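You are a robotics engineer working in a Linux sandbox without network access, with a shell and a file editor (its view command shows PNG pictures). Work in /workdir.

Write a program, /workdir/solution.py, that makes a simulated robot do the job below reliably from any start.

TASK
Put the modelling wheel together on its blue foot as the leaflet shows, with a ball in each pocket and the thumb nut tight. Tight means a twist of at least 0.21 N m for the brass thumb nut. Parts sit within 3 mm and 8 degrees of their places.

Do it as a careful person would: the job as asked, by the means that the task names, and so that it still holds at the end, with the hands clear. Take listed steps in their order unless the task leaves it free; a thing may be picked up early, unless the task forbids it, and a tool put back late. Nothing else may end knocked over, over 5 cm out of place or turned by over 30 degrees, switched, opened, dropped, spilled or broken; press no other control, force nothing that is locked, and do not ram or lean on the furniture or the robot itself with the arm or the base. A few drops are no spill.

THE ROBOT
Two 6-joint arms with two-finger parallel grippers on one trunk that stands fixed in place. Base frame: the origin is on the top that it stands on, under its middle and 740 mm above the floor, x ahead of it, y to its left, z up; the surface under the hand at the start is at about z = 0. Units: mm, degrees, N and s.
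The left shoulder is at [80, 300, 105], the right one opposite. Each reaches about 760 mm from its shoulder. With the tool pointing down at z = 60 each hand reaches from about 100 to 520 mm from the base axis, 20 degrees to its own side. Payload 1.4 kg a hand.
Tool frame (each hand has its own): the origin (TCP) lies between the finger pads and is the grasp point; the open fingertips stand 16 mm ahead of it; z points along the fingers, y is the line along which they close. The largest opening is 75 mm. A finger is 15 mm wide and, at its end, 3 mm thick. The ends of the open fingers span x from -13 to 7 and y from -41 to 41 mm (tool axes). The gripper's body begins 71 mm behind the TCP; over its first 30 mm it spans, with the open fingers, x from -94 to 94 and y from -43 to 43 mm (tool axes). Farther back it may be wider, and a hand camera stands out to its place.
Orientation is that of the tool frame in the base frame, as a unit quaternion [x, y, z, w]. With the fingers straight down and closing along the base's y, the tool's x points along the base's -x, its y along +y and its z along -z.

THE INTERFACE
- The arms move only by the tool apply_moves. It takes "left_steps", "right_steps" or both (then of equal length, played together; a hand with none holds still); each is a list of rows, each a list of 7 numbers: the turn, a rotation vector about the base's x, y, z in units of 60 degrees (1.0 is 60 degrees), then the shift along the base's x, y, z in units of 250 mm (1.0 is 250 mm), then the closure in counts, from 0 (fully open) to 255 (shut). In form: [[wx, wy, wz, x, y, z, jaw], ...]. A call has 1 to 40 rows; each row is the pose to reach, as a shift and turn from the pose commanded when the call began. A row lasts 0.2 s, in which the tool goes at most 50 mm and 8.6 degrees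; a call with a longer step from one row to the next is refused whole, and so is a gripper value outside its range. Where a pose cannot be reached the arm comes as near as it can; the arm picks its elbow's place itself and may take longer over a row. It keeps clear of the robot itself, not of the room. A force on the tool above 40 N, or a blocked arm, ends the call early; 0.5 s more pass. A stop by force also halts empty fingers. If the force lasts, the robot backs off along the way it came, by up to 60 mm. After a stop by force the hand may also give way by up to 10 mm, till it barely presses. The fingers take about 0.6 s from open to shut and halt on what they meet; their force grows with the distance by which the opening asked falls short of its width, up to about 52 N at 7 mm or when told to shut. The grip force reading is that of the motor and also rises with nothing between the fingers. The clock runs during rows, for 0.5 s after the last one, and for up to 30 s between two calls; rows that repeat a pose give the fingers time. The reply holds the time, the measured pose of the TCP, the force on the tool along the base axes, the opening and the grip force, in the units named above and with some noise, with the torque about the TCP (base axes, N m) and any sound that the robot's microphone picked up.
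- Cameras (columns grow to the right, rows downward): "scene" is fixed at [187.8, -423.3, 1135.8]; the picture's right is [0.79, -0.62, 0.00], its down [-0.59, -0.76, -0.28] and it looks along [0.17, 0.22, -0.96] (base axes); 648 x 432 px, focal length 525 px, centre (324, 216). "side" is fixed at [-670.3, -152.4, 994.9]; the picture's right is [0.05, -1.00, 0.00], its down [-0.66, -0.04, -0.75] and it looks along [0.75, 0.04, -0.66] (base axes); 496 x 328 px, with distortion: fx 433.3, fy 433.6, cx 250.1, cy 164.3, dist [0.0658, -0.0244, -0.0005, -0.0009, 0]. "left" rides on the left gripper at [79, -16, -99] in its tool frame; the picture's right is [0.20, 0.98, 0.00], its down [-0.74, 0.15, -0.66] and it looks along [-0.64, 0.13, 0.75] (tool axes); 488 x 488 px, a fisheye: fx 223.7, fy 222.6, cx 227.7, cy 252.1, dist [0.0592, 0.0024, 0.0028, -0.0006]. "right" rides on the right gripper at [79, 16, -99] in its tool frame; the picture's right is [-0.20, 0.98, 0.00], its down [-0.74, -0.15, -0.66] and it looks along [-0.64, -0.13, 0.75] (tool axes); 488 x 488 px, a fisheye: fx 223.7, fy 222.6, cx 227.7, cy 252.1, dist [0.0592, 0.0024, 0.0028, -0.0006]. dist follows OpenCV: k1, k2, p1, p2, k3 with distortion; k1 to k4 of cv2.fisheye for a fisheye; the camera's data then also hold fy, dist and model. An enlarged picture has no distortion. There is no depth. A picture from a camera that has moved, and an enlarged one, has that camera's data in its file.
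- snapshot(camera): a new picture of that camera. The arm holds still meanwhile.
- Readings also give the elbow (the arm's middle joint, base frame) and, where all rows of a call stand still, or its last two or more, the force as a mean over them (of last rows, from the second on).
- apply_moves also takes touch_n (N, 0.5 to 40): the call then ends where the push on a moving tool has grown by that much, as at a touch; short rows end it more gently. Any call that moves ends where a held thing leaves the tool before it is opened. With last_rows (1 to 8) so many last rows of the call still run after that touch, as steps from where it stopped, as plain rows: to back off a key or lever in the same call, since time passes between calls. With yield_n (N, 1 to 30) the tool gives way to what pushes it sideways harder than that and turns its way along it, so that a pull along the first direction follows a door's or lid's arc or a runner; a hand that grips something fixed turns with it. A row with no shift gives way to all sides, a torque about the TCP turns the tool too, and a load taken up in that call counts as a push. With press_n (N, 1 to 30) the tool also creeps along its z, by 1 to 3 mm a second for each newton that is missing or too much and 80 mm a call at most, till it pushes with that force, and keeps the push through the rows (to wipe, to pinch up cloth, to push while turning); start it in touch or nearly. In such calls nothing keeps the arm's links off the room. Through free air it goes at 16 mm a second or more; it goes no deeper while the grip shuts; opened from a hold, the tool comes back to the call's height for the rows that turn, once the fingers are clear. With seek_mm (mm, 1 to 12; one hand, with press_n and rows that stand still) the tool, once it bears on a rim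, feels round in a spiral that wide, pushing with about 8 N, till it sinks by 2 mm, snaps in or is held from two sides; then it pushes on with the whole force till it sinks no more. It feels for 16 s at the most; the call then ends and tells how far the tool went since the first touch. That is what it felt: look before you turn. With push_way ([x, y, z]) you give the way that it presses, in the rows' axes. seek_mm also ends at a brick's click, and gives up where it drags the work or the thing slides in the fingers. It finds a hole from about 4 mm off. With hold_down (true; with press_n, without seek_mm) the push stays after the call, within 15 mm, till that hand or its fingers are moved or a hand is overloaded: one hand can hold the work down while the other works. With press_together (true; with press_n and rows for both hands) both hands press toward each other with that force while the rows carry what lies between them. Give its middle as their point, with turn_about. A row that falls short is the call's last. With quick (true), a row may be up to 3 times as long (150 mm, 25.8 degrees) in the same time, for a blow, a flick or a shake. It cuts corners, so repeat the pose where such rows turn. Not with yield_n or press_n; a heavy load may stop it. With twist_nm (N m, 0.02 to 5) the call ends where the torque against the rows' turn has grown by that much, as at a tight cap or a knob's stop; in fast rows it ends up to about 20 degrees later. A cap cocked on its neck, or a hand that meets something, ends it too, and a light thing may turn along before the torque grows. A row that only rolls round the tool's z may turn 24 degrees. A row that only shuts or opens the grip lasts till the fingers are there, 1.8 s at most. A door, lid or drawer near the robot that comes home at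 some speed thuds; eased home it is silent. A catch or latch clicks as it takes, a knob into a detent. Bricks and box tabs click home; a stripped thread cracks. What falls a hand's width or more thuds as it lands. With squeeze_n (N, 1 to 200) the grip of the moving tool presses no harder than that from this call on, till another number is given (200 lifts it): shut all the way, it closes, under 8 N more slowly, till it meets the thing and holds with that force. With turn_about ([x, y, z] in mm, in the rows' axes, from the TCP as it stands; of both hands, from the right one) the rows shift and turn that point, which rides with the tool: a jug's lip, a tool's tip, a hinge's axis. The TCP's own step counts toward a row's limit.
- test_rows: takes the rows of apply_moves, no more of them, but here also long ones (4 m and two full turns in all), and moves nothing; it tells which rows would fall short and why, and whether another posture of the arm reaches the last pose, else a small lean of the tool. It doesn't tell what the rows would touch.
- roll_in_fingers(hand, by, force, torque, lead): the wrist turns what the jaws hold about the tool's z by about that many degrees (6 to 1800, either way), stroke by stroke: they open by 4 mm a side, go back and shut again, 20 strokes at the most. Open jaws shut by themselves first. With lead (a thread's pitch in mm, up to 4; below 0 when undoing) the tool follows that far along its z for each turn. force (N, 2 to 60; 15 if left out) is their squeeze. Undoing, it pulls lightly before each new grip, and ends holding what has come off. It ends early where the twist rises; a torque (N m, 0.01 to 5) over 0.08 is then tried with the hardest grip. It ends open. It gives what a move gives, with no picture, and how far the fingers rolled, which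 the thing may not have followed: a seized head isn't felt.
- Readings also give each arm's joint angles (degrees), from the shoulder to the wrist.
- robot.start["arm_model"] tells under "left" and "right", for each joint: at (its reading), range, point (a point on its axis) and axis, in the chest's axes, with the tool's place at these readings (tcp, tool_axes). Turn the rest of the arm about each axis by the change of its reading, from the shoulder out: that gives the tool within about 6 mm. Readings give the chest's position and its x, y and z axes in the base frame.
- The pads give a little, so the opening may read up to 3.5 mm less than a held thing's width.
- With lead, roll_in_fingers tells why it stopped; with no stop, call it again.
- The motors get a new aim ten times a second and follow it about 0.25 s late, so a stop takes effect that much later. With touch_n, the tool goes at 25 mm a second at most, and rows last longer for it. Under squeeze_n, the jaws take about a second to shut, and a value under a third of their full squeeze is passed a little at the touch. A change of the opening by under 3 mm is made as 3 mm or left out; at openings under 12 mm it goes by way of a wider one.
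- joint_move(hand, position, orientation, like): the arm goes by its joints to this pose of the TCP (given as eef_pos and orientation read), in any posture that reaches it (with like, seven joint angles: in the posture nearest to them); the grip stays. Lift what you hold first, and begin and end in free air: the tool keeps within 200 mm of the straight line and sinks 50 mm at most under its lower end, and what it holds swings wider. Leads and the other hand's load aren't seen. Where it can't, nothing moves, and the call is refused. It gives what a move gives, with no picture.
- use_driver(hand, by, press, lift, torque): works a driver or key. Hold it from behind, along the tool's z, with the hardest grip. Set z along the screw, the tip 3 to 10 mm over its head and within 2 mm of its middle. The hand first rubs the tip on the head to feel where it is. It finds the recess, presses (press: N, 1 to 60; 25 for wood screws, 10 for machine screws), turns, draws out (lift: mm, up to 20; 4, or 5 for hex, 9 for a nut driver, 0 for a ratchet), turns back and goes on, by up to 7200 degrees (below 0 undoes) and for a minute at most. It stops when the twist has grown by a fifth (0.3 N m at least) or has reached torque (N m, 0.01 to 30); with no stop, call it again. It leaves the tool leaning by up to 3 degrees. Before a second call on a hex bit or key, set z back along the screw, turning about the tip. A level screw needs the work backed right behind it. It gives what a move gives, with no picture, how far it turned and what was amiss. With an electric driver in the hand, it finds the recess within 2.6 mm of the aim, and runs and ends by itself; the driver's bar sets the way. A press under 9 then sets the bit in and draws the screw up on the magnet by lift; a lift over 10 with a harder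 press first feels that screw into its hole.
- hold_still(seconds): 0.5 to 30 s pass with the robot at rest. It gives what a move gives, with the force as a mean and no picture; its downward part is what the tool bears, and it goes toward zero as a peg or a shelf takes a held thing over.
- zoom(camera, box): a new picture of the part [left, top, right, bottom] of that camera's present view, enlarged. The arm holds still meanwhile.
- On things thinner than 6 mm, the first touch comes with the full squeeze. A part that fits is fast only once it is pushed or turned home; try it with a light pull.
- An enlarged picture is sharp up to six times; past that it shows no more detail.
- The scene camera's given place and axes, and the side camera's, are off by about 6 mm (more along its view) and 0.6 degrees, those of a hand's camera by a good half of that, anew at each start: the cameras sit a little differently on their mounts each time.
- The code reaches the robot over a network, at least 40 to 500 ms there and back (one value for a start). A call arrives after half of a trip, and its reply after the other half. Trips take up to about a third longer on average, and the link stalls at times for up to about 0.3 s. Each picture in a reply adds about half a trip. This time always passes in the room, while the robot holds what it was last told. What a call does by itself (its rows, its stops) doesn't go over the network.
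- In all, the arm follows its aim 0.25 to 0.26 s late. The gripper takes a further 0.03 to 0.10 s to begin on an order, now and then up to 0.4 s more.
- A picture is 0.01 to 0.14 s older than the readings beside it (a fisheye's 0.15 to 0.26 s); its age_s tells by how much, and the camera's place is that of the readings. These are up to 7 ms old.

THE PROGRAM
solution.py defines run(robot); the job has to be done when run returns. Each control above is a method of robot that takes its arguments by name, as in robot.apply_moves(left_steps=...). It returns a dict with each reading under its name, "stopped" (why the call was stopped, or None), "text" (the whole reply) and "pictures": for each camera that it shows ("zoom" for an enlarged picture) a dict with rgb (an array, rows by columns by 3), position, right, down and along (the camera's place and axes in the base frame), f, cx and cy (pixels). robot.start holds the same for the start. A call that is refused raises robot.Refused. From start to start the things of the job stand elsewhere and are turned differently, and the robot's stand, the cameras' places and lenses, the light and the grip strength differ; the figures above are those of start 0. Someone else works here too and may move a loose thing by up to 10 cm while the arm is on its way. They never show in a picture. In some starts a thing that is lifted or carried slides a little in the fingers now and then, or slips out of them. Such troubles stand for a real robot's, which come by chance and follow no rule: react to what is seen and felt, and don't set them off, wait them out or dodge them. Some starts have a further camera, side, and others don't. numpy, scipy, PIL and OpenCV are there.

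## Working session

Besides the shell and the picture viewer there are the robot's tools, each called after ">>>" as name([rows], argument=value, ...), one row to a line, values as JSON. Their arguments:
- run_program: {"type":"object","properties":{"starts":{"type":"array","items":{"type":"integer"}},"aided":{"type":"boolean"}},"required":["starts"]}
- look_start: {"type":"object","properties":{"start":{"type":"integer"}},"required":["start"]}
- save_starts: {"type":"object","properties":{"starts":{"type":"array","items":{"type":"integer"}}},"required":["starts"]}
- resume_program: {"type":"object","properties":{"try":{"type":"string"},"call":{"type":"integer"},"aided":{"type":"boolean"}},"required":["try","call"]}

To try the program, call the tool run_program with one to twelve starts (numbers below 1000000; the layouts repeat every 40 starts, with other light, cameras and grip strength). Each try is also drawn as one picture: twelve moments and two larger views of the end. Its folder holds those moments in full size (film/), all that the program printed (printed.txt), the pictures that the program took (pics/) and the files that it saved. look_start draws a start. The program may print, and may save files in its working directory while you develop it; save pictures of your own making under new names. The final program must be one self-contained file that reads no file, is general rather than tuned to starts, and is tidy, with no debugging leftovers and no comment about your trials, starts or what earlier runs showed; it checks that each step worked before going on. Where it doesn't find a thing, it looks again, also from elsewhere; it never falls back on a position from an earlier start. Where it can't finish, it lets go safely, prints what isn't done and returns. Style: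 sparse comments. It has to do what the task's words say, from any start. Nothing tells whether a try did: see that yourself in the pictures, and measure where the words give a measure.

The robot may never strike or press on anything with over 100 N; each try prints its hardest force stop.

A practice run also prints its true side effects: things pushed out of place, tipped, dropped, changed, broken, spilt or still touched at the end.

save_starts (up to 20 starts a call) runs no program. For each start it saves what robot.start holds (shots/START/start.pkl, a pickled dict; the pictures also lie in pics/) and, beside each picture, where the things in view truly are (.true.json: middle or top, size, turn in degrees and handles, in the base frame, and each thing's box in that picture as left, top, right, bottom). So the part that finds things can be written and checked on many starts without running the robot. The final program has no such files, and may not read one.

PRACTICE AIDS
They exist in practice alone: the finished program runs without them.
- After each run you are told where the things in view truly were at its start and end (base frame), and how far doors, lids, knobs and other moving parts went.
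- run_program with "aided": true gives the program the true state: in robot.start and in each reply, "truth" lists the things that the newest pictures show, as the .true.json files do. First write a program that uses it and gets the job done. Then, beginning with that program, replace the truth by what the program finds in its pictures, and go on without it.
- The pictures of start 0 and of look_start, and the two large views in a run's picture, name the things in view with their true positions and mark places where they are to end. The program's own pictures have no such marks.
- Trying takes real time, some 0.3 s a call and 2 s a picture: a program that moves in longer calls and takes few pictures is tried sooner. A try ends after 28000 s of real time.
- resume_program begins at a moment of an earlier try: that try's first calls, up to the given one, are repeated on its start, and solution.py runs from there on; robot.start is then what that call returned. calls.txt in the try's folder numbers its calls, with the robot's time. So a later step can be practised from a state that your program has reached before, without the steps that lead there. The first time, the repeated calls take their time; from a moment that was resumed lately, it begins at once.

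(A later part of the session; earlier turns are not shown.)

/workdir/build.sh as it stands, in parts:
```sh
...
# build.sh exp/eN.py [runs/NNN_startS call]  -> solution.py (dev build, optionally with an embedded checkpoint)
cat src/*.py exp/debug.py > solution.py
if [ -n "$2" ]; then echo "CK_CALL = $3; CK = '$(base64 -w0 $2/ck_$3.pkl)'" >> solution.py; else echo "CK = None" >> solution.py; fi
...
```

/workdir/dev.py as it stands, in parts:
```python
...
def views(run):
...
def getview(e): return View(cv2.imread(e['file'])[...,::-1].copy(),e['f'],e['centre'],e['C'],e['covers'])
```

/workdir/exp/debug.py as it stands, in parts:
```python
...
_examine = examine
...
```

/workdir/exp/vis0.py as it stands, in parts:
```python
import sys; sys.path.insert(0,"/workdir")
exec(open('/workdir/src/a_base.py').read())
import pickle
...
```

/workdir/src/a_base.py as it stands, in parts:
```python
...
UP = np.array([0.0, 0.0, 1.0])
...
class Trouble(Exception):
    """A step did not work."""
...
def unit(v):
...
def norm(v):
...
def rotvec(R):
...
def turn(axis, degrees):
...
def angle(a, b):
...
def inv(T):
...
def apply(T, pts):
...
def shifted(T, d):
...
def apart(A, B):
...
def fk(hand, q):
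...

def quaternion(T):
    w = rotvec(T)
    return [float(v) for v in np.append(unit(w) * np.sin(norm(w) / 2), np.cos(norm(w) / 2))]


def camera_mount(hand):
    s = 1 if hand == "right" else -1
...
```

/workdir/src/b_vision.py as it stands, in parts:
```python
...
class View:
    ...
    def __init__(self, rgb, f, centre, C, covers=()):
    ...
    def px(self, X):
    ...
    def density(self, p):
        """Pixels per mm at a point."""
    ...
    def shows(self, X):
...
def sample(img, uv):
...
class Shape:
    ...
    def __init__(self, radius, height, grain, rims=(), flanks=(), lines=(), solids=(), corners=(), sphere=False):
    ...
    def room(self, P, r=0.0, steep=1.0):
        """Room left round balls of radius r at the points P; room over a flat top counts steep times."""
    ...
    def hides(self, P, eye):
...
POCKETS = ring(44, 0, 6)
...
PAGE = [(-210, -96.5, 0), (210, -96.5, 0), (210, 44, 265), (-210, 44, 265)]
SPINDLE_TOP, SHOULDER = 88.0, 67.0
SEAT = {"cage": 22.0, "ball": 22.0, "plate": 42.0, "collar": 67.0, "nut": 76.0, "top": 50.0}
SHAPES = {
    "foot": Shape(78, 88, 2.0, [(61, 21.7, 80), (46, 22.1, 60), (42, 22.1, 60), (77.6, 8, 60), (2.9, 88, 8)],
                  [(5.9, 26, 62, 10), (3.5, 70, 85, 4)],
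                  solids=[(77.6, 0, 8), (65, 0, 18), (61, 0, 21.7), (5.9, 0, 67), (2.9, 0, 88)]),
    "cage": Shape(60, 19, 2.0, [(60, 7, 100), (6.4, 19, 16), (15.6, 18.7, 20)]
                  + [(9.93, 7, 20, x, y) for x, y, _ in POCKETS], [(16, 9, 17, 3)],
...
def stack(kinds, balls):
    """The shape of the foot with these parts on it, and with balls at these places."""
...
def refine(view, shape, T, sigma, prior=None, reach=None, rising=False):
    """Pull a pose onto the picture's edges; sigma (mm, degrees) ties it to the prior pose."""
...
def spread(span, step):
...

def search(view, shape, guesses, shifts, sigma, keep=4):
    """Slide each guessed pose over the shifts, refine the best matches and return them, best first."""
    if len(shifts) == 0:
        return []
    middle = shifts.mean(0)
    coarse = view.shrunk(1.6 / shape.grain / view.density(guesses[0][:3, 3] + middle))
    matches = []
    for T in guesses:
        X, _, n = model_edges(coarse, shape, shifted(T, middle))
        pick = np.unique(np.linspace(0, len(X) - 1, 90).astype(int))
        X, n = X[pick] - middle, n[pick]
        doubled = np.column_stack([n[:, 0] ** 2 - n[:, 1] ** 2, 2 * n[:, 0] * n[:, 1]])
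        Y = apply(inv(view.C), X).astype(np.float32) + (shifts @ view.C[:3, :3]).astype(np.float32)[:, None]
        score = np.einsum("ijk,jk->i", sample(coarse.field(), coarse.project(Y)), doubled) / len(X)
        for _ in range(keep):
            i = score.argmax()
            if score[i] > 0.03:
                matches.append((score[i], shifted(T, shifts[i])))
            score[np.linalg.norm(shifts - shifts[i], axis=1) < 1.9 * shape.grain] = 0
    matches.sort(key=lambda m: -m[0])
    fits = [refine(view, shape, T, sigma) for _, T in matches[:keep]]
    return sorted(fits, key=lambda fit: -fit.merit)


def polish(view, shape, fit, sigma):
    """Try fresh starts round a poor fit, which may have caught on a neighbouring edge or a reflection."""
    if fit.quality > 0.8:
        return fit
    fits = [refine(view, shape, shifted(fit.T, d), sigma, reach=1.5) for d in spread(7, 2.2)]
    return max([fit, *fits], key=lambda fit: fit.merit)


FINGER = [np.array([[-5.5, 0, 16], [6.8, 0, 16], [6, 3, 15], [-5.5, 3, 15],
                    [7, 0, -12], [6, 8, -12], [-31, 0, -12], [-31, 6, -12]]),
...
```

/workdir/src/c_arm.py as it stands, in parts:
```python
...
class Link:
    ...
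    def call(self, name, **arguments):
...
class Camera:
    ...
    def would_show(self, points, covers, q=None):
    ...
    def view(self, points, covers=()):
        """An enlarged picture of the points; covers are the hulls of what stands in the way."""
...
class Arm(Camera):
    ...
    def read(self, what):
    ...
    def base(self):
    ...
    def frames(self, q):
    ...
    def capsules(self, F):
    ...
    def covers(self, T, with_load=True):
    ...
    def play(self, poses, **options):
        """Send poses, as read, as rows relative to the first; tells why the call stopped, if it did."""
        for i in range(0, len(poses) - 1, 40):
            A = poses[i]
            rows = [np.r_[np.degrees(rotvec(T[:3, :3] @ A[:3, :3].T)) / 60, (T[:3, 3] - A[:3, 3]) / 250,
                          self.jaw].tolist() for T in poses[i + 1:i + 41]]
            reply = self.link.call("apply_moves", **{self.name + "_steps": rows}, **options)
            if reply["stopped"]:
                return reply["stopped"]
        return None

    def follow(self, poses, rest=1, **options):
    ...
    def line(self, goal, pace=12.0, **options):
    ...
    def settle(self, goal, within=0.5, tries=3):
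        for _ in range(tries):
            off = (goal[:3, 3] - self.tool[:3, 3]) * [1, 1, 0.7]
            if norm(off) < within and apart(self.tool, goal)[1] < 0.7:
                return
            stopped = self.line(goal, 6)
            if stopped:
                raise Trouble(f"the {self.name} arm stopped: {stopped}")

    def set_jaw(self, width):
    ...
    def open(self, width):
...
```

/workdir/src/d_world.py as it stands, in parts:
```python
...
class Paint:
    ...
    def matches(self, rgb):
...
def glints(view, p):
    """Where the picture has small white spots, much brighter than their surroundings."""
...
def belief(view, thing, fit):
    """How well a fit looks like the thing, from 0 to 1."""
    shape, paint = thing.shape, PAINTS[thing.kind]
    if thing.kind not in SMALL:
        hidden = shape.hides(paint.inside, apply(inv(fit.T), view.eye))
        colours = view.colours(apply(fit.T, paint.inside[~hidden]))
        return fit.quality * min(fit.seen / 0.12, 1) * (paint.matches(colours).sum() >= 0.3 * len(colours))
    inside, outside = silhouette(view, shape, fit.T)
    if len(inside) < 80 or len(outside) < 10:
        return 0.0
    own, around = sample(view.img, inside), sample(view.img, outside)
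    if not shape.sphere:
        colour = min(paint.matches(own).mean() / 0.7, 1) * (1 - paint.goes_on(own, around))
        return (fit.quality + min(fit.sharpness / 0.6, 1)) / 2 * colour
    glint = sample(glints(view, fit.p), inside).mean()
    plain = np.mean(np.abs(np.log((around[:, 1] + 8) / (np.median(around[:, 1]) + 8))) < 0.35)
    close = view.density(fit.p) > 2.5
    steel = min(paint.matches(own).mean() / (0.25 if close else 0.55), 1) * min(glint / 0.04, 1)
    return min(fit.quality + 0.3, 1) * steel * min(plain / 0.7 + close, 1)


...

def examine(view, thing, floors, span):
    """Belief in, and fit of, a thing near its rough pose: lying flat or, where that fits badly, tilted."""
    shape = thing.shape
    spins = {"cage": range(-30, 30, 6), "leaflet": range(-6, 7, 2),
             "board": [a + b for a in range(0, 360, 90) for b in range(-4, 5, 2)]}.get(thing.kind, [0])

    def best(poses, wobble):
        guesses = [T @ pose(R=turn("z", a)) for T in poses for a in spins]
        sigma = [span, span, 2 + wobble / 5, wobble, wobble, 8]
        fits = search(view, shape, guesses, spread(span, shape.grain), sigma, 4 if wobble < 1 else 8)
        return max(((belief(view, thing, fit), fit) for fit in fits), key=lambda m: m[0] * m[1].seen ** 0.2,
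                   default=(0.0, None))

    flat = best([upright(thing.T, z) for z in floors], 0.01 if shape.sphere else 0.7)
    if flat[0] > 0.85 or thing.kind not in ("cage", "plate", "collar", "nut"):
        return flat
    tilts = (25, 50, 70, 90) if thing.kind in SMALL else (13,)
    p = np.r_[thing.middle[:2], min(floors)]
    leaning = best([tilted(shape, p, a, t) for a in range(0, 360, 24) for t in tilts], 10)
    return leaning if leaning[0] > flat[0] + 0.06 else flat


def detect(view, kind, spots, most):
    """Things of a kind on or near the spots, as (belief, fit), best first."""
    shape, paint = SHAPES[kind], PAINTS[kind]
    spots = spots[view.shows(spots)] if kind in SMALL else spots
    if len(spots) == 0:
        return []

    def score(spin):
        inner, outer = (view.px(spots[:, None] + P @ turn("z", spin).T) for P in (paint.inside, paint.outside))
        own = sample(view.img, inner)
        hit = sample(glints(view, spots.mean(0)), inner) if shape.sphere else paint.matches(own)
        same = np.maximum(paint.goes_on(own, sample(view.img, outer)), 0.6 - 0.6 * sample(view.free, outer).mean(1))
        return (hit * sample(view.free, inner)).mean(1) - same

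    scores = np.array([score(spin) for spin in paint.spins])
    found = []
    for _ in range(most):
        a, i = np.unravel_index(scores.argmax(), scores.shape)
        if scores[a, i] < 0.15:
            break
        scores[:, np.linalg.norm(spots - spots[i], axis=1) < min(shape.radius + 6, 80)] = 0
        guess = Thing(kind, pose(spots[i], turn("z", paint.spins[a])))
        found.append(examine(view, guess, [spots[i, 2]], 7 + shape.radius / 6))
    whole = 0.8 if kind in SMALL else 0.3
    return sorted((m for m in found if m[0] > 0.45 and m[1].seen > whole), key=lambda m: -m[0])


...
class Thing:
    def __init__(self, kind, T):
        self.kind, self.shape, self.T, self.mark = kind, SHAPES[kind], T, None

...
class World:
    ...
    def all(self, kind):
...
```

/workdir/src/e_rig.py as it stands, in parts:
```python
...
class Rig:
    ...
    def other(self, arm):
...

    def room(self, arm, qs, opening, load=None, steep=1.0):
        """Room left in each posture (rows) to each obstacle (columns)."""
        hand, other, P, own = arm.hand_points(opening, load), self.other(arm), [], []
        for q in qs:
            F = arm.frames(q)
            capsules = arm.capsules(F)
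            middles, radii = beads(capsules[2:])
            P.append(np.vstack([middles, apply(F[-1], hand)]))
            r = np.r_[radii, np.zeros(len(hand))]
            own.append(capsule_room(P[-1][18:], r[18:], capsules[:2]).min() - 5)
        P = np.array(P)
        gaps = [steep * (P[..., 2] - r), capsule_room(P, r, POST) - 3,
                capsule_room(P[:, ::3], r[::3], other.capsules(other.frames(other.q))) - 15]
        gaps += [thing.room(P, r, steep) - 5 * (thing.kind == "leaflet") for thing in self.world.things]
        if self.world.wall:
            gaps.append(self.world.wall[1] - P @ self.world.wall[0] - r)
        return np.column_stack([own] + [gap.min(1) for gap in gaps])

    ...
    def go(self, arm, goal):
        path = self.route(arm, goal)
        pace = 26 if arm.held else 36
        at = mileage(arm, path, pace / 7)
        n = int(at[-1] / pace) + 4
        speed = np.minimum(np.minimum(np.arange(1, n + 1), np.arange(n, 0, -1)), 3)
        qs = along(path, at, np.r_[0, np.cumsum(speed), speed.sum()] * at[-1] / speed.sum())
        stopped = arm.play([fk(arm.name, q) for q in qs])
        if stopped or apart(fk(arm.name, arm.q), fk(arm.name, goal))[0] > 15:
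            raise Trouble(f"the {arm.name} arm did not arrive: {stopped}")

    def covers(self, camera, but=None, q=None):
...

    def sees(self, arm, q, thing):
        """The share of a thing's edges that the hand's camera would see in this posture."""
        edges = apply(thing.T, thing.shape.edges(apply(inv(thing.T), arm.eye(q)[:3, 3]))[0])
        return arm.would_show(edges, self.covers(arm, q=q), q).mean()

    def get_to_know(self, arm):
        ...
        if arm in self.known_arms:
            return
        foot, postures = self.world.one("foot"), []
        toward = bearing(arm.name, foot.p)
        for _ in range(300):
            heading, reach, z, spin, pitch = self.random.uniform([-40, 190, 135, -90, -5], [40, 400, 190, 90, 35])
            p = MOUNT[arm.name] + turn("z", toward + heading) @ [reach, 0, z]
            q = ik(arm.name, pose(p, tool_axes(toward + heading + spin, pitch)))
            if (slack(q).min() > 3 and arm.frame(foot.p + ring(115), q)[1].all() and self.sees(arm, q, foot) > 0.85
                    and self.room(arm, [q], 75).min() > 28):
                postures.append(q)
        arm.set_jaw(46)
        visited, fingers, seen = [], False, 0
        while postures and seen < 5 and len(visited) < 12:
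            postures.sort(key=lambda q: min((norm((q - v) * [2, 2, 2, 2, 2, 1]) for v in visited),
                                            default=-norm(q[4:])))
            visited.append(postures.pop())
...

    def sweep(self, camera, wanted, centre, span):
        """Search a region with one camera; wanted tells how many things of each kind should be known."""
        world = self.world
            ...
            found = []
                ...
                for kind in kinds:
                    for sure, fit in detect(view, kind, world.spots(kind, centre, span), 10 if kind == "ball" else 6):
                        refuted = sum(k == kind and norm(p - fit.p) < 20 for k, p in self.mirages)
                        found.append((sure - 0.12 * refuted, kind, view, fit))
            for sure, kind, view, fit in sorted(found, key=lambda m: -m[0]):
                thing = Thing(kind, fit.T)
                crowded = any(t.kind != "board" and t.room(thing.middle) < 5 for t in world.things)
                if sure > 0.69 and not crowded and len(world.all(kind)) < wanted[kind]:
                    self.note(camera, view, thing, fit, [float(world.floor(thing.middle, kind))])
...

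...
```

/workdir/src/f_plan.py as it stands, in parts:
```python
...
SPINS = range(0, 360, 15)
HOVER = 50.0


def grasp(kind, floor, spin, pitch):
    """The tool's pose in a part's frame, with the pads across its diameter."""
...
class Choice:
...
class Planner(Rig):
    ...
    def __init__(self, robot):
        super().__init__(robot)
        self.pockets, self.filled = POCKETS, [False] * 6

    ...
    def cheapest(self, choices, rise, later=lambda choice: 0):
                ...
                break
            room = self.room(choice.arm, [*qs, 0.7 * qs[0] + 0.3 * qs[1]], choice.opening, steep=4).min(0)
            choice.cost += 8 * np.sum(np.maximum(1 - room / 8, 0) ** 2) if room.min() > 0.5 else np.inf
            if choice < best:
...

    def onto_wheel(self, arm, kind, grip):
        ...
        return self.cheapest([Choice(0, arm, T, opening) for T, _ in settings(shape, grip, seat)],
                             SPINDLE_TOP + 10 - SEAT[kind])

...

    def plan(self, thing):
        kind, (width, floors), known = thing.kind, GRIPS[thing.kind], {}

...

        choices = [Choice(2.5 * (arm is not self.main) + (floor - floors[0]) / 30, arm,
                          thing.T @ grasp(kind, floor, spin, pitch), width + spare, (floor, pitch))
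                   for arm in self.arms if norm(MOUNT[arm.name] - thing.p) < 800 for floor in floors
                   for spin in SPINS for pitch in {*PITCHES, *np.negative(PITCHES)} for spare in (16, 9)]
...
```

View /tmp/m.png

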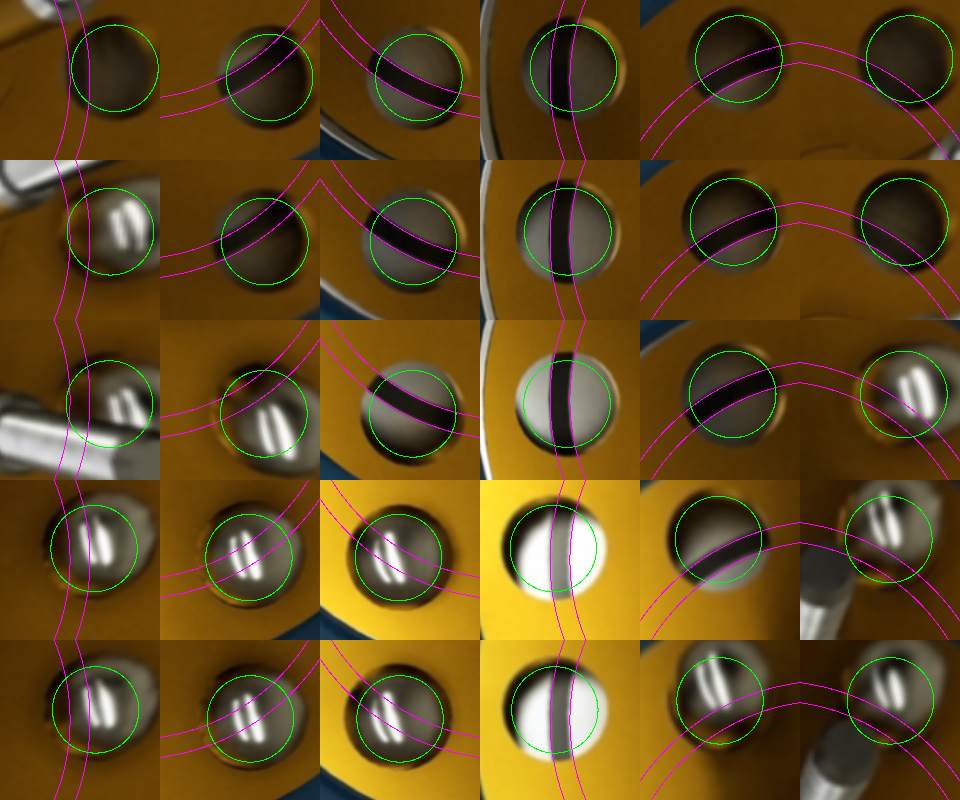

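```bash
cd /workdir && cat > /tmp/t.py <<'EOF'
exec(open('/workdir/dev.py').read())
def track(view,T):
    eye=apply(inv(T),view.eye); out=[]
    for c in POCKETS:
        arc=np.array([turn('z',a)@c/44 for a in np.linspace(-14,14,36)])
        P=np.multiply.outer([[40.8,43.2],[47.2,44.8]],arc)
        through=P+(eye-P)*7/eye[2]
        ok=(np.linalg.norm((through-c)[...,:2],axis=-1)<8.5)&view.shows(apply(T,P))
        ok&=~stack(['cage'],[]).hides(through.reshape(-1,3)+UP*22,eye+UP*22).reshape(ok.shape)
        ok=ok.all(1)
        g=sample(view.img,view.px(apply(T,P))).mean(-1)+5
        step=(g[:,0]>1.15*g[:,1])&ok
        out.append((ok.sum(1).min(),np.min(step.sum(1)/np.maximum(ok.sum(1),1)),angle(eye-c,UP)))
    return out
R=[]
for run in ('010_start1','010_start8','010_start9'):
    for e in views(run):
        if e['kind']!='cage' or e['floors'][0]!=22: continue
        v=getview(e); th=Thing('cage',e['T']); s,f=examine(v,th,e['floors'],e['span'])
        r=track(v,f.T); R+=r
        if run[-1]=='8' and e['call'] in (60,91,121,152,158): print(e['call'],' '.join(f'{n:2d}/{a:.0f}:{x:5.2f}' for n,x,a in r))
R=np.array(R)
for lo,hi in ((1,6),(6,10),(10,14),(14,200)):
    k=(R[:,0]>=lo)&(R[:,0]<hi); print(lo,hi,np.histogram(R[k,1],np.linspace(0,1,11))[0],R[k,2].max())
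EOF
python3 /tmp/t.py
```

```text
60  0/45: 0.00 20/39: 1.00 23/28: 1.00 22/26: 1.00 21/38: 1.00  0/45: 0.00
91  0/41: 0.00 21/34: 0.92 25/20: 1.00 24/17: 1.00 24/32: 1.00  1/40: 1.00
121  0/39: 0.00 12/37: 0.50 25/27: 1.00 25/13: 1.00 27/21: 1.00 19/34: 0.32
152 21/26: 0.10 26/14: 0.14 26/4: 0.23 25/20: 1.00 18/29: 1.00 15/31: 0.60
158 20/27: 0.20 26/16: 0.12 26/2: 0.18 26/17: 1.00 20/28: 0.35 11/31: 0.92
1 6 [3 1 1 1 0 1 0 0 0 5] 44.79694199570163
6 10 [1 0 0 0 0 0 0 2 1 0] 36.94326226786521
10 14 [2 0 1 0 1 2 1 0 1 5] 44.9480061434878
14 200 [  9  11   8   4   0   1   0   0   1 101] 44.96335812705973
```

```bash
cd /workdir && python3 - <<'EOF'
s=open('/tmp/t.py').read()
s=s.replace("ok=ok.all(1)","ok=ok.all((0,1))")
s=s.replace("step=(g[:,0]>1.15*g[:,1])&ok","light,dark=g[:,0].min(0),g[:,1].max(0); step=(light-dark>.12*dark+2*np.ptp(g[:,1],axis=0))&ok")
s=s.replace("ok.sum(1).min(),np.min(step.sum(1)/np.maximum(ok.sum(1),1))","ok.sum(),step.sum()/max(ok.sum(),1)")
open('/tmp/t.py','w').write(s)
EOF
python3 /tmp/t.py
```

```text
60  0/45: 0.00 20/39: 0.85 23/28: 1.00 22/26: 1.00 21/38: 0.95  0/45: 0.00
91  0/41: 0.00 21/34: 0.86 25/20: 1.00 24/17: 1.00 24/32: 1.00  1/40: 1.00
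121  0/39: 0.00 12/37: 0.17 25/27: 1.00 25/13: 1.00 27/21: 1.00 19/34: 0.21
152 21/26: 0.00 26/14: 0.00 26/4: 0.00 25/20: 0.88 18/29: 1.00 15/31: 0.13
158 20/27: 0.00 26/16: 0.04 26/2: 0.00 26/17: 0.92 20/28: 0.05 11/31: 0.27
1 6 [9 0 0 0 0 0 0 0 0 2] 44.79694199570163
6 10 [0 0 0 0 0 0 1 0 1 1] 35.97131620333251
10 14 [8 2 1 0 0 0 0 0 0 1] 44.9480061434878
14 200 [30  4  1  0  0  0  4  2  6 88] 44.96335812705973
```

```bash
cd /workdir
python3 - <<'EOF'
def sub(path, old, new):
    s=open(path).read(); assert s.count(old)==1, (path, old, s.count(old)); open(path,'w').write(s.replace(old,new))
open('edit.py','w').write('''def sub(path, old, new):
    s=open(path).read(); assert s.count(old)==1, (path, old, s.count(old)); open(path,'w').write(s.replace(old,new))
''')
sub('src/a_base.py','''def quaternion(T):
    w = rotvec(T)
    return [float(v) for v in np.append(unit(w) * np.sin(norm(w) / 2), np.cos(norm(w) / 2))]


''','')
open('dev.py','a').write('''def quaternion(T):
    w = rotvec(T)
    return [float(v) for v in np.append(unit(w) * np.sin(norm(w) / 2), np.cos(norm(w) / 2))]
''')
sub('src/b_vision.py','''SPINDLE_TOP, SHOULDER = 88.0, 67.0
SEAT = {"cage": 22.0, "ball": 22.0, "plate": 42.0, "collar": 67.0, "nut": 76.0, "top": 50.0}''','''SPINDLE_TOP = 88.0
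SEAT = {"cage": 22.0, "ball": 22.0, "plate": 42.0, "collar": 66.3, "nut": 75.2, "top": 50.0}''')
sub('src/b_vision.py','''def polish(view, shape, fit, sigma):
    """Try fresh starts round a poor fit, which may have caught on a neighbouring edge or a reflection."""
    if fit.quality > 0.8:
        return fit
    fits = [refine(view, shape, shifted(fit.T, d), sigma, reach=1.5) for d in spread(7, 2.2)]
    return max([fit, *fits], key=lambda fit: fit.merit)


''','')
sub('src/b_vision.py','''def search(view, shape, guesses, shifts, sigma, keep=4):
    """Slide each guessed pose over the shifts, refine the best matches and return them, best first."""''','''def search(view, shape, guesses, shifts, sigma, keep=4, thorough=False):
    """Slide each guessed pose over the shifts, refine the best matches and return them, best first.
    A thorough search starts afresh round a poor fit, which may have caught on a neighbouring edge."""''')
sub('src/b_vision.py','''    fits = [refine(view, shape, T, sigma) for _, T in matches[:keep]]
''','''    fits = [refine(view, shape, T, sigma) for _, T in matches[:keep]]
    if thorough and fits and max(fit.quality for fit in fits) < 0.8:
        T = matches[np.argmax([fit.merit for fit in fits])][1]
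        fits += [refine(view, shape, shifted(T, d), sigma, reach=1.5) for d in spread(7, 2.2)]
''')
sub('src/c_arm.py','''        """Send poses, as read, as rows relative to the first; tells why the call stopped, if it did."""''','''        """Send poses, as read, as rows relative to the first; tells whether a touch or twist ended the move."""''')
sub('src/c_arm.py','''            reply = self.link.call("apply_moves", **{self.name + "_steps": rows}, **options)
            if reply["stopped"]:
                return reply["stopped"]
        return None
''','''            stopped = self.link.call("apply_moves", **{self.name + "_steps": rows}, **options)["stopped"]
            if stopped and ("left the tool" in stopped or not {"touch_n", "twist_nm"} & set(options)):
                raise Trouble(stopped)
            if stopped:
                return True
        return False
''')
sub('src/c_arm.py','''            stopped = self.line(goal, 6)
            if stopped:
                raise Trouble(f"the {self.name} arm stopped: {stopped}")
''','''            self.line(goal, 6)
''')
sub('src/d_world.py','''    glint = sample(glints(view, fit.p), inside).mean()
    plain = np.mean(np.abs(np.log((around[:, 1] + 8) / (np.median(around[:, 1]) + 8))) < 0.35)
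    close = view.density(fit.p) > 2.5
    steel = min(paint.matches(own).mean() / (0.25 if close else 0.55), 1) * min(glint / 0.04, 1)
    return min(fit.quality + 0.3, 1) * steel * min(plain / 0.7 + close, 1)
''','''    grey = paint.matches(own).mean()
    if view.density(fit.p) > 3:
        dark, light = np.percentile(own[:, 1], [10, 90]) + 8
        return np.minimum([fit.quality + 0.2, grey / 0.2, (light / dark - 1) / 1.5], 1).prod()
    glint = sample(glints(view, fit.p), inside).mean()
    plain = np.mean(np.abs(np.log((around[:, 1] + 8) / (np.median(around[:, 1]) + 8))) < 0.35)
    return np.minimum([fit.quality + 0.3, grey / 0.55, glint / 0.04, plain / 0.7], 1).prod()


def read_pockets(view, T):
    """For each pocket of the cage at T: 1 with a ball, 0 where the race's dark track shows through, -1 if unseen."""
    eye, spindle, states = apply(inv(T), view.eye), stack(["cage"], []), []
    for centre in POCKETS:
        arc = np.array([turn("z", a) @ unit(centre) for a in np.linspace(-14, 14, 36)])
        P = np.multiply.outer([[40.8, 43.2], [47.2, 44.8]], arc)
        through = P + (eye - P) * 7 / eye[2]
        seen = (np.linalg.norm((through - centre)[..., :2], axis=-1) < 8.5) & view.shows(apply(T, P))
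        seen &= ~spindle.hides(through.reshape(-1, 3) + UP * SEAT["cage"], eye + UP * SEAT["cage"]).reshape(seen.shape)
        grey = sample(view.img, view.px(apply(T, P[:, :, seen.all((0, 1))]))).mean(-1) + 5
        track = grey[:, 0].min(0) > 1.12 * grey[:, 1].max(0) + 2 * np.ptp(grey[:, 1], axis=0)
        states.append(int(track.mean() < 0.45) if len(track) >= 12 else -1)
    return np.array(states)
''')
sub('src/d_world.py','def examine(view, thing, floors, span):','def examine(view, thing, floors, span, thorough=True):')
sub('src/d_world.py','sigma, 4 if wobble < 1 else 8)','sigma, 4 if wobble < 1 else 8, thorough)[:8]')
sub('src/d_world.py','7 + shape.radius / 6))','7 + shape.radius / 6, False))')
sub('exp/debug.py','''def examine(view, thing, floors, span):
    r = _examine(view, thing, floors, span)''','''def examine(view, thing, floors, span, *a):
    r = _examine(view, thing, floors, span, *a)''')

sub('src/e_rig.py','''    def room(self, arm, qs, opening, load=None, steep=1.0):
        """Room left in each posture (rows) to each obstacle (columns)."""''','''    def room(self, arm, qs, opening, load=None, steep=1.0, alone=False):
        """Room left in each posture (rows) to each obstacle (columns); alone, the other arm is only its base."""''')
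sub('src/e_rig.py','other.capsules(other.frames(other.q))) - 15]','other.capsules(other.frames(other.q))[:1 if alone else None]) - 15]')
sub('src/e_rig.py','''        stopped = arm.play([fk(arm.name, q) for q in qs])
        if stopped or apart(fk(arm.name, arm.q), fk(arm.name, goal))[0] > 15:
            raise Trouble(f"the {arm.name} arm did not arrive: {stopped}")
''','''        arm.play([fk(arm.name, q) for q in qs])
        if apart(fk(arm.name, arm.q), fk(arm.name, goal))[0] > 15:
            raise Trouble(f"the {arm.name} arm did not arrive")
''')
sub('src/e_rig.py','''    def sees(self, arm, q, thing):
        """The share of a thing's edges that the hand's camera would see in this posture."""
        edges = apply(thing.T, thing.shape.edges(apply(inv(thing.T), arm.eye(q)[:3, 3]))[0])
        return arm.would_show(edges, self.covers(arm, q=q), q).mean()
''','''    def sees(self, camera, thing, q=None):
        """The share of a thing's edges that a camera would see."""
        edges = apply(thing.T, thing.shape.edges(apply(inv(thing.T), camera.eye(q)[:3, 3]))[0])
        return camera.would_show(edges, self.covers(camera, q=q), q).mean()
''')
sub('src/e_rig.py','self.sees(arm, q, foot)','self.sees(arm, foot, q)')
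sub('src/e_rig.py','''    def sweep(self, camera, wanted, centre, span):''','''    def sweep(self, camera, wanted, centre, span, least=0.69):''')
sub('src/e_rig.py','''                        refuted = sum(k == kind and norm(p - fit.p) < 20 for k, p in self.mirages)
''','''                        refuted = sum(t.kind == kind and t.finder is camera and norm(t.p - fit.p) < 20
                                      for t in self.mirages)
''')
sub('src/e_rig.py','''                thing = Thing(kind, fit.T)
                crowded''','''                thing = Thing(kind, fit.T, camera)
                crowded''')
sub('src/e_rig.py','if sure > 0.69 and not crowded','if sure > least and not crowded')
sub('src/d_world.py','''    def __init__(self, kind, T):
        self.kind, self.shape, self.T, self.mark = kind, SHAPES[kind], T, None''','''    def __init__(self, kind, T, finder=None):
        self.kind, self.shape, self.T, self.finder, self.mark = kind, SHAPES[kind], T, finder, None''')
sub('src/f_plan.py','''            room = self.room(choice.arm, [*qs, 0.7 * qs[0] + 0.3 * qs[1]], choice.opening, steep=4).min(0)
''','''            room = self.room(choice.arm, [*qs, 0.7 * qs[0] + 0.3 * qs[1]], choice.opening, steep=4,
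                             alone=choice.arm is not self.main).min(0)
''')
sub('src/f_plan.py','''                             SPINDLE_TOP + 10 - SEAT[kind])''','''                             ABOVE - SEAT[kind])''')
sub('src/f_plan.py','HOVER = 50.0\n','HOVER, ABOVE = 50.0, SPINDLE_TOP + 11\n')
sub('src/f_plan.py','[False] * 6','np.zeros(6, bool)')
sub('src/f_plan.py','''    def plan(self, thing):
''','''    def plan(self, thing, whim=0.0):
        """The best grasp; whim adds chance, so that a grasp that failed is not simply repeated."""
''')
sub('src/f_plan.py','''        choices = [Choice(2.5 * (arm is not self.main) + (floor - floors[0]) / 30, arm,
                          thing.T @ grasp(kind, floor, spin, pitch), width + spare, (floor, pitch))
''','''        choices = [Choice(2.5 * (arm is not self.main) + (floor - floors[0]) / 30 + whim * self.random.random(), arm,
                          thing.T @ grasp(kind, floor, spin, pitch), width + spare, (floor, pitch))
''')
EOF
```

```text
(no output)
```

```bash
cd /workdir && grep "\. r" runs/013_start8/log.txt | sed 's/.* p \[/[/' | awk 'NR%2==1' | cut -c1-90; grep "r 31" runs/012_start8/log.txt | sed 's/.* F \[/[/' | cut -c1-50
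```

```text
[ 231.4 -230.9   94.3] F [-1.6 -0.8 -0.2] tz 0.0 w 38.5 t 487.6 
[ 231.6 -232.    94.6] F [-0.5  0.2  0.6] tz 0.05 w 29.4 t 490.4 
[ 232.  -232.1   94.4] F [0.4 2.5 1.3] tz 0.13 w 29.4 t 493.2 
[ 232.3 -231.8   94.4] F [ 0.2 -0.4  1.6] tz 0.17 w 29.4 t 496.0 
[ 232.5 -231.7   94.4] F [1.  0.8 2.1] tz 0.16 w 29.4 t 498.8 
[ 232.6 -231.9   94.4] F [-1.7 -1.1 -0.2] tz 0.13 w 29.4 t 501.5 
[ 232.8 -231.8   94.4] F [-1.3  0.4 -0.7] tz 0.19 w 29.4 t 504.3 
[ 233.  -231.9   94.5] F [-2.1  0.1  0.1] tz 0.27 w 29.4 t 507.1 
[ 233.5 -231.7   94.4] F [-0.8  0.4  0.2] tz 0.36 w 29.4 t 509.9 
[ 233.8 -232.1   94.2] F [0.6 2.2 0.1] tz 0.53 w 29.7 t 512.7 
[ 234.3 -232.    94.4] F [0.4 0.1 0.2] tz 0.43 w 29.7 t 515.5 
[ 234.5 -232.1   94.2] F [-0.2  0.   0. ] tz 0.36 w 29.7 t 518.3 
[ 235.2 -232.    94.3] F [1.8 0.  0.6] tz -0.03 w 37.8 t 521.1 
[ 0.1 -0.3 -0.4] tz -0.01 w 28.3 t 368.6 
[ 1.4 -0.5 -0.2] tz 0.02 w 28.3 t 384.0 
[ 0.6  0.5 -2.4] tz 0.08 w 28.3 t 398.3 
[1.3 0.4 0. ] tz 0.04 w 28.3 t 413.6 
[ 2.   0.1 -0.6] tz 0.04 w 28.3 t 428.0 
[-0.6  1.5  0.3] tz 0.02 w 28.3 t 442.3 
[-0.2 -0.7 -1.2] tz 0.03 w 28.3 t 455.8 
[-0.7 -0.5 -0.2] tz 0.04 w 28.3 t 470.2 
[-0.2  0.9 -0.1] tz -0.01 w 28.3 t 483.9 ['stopped
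```

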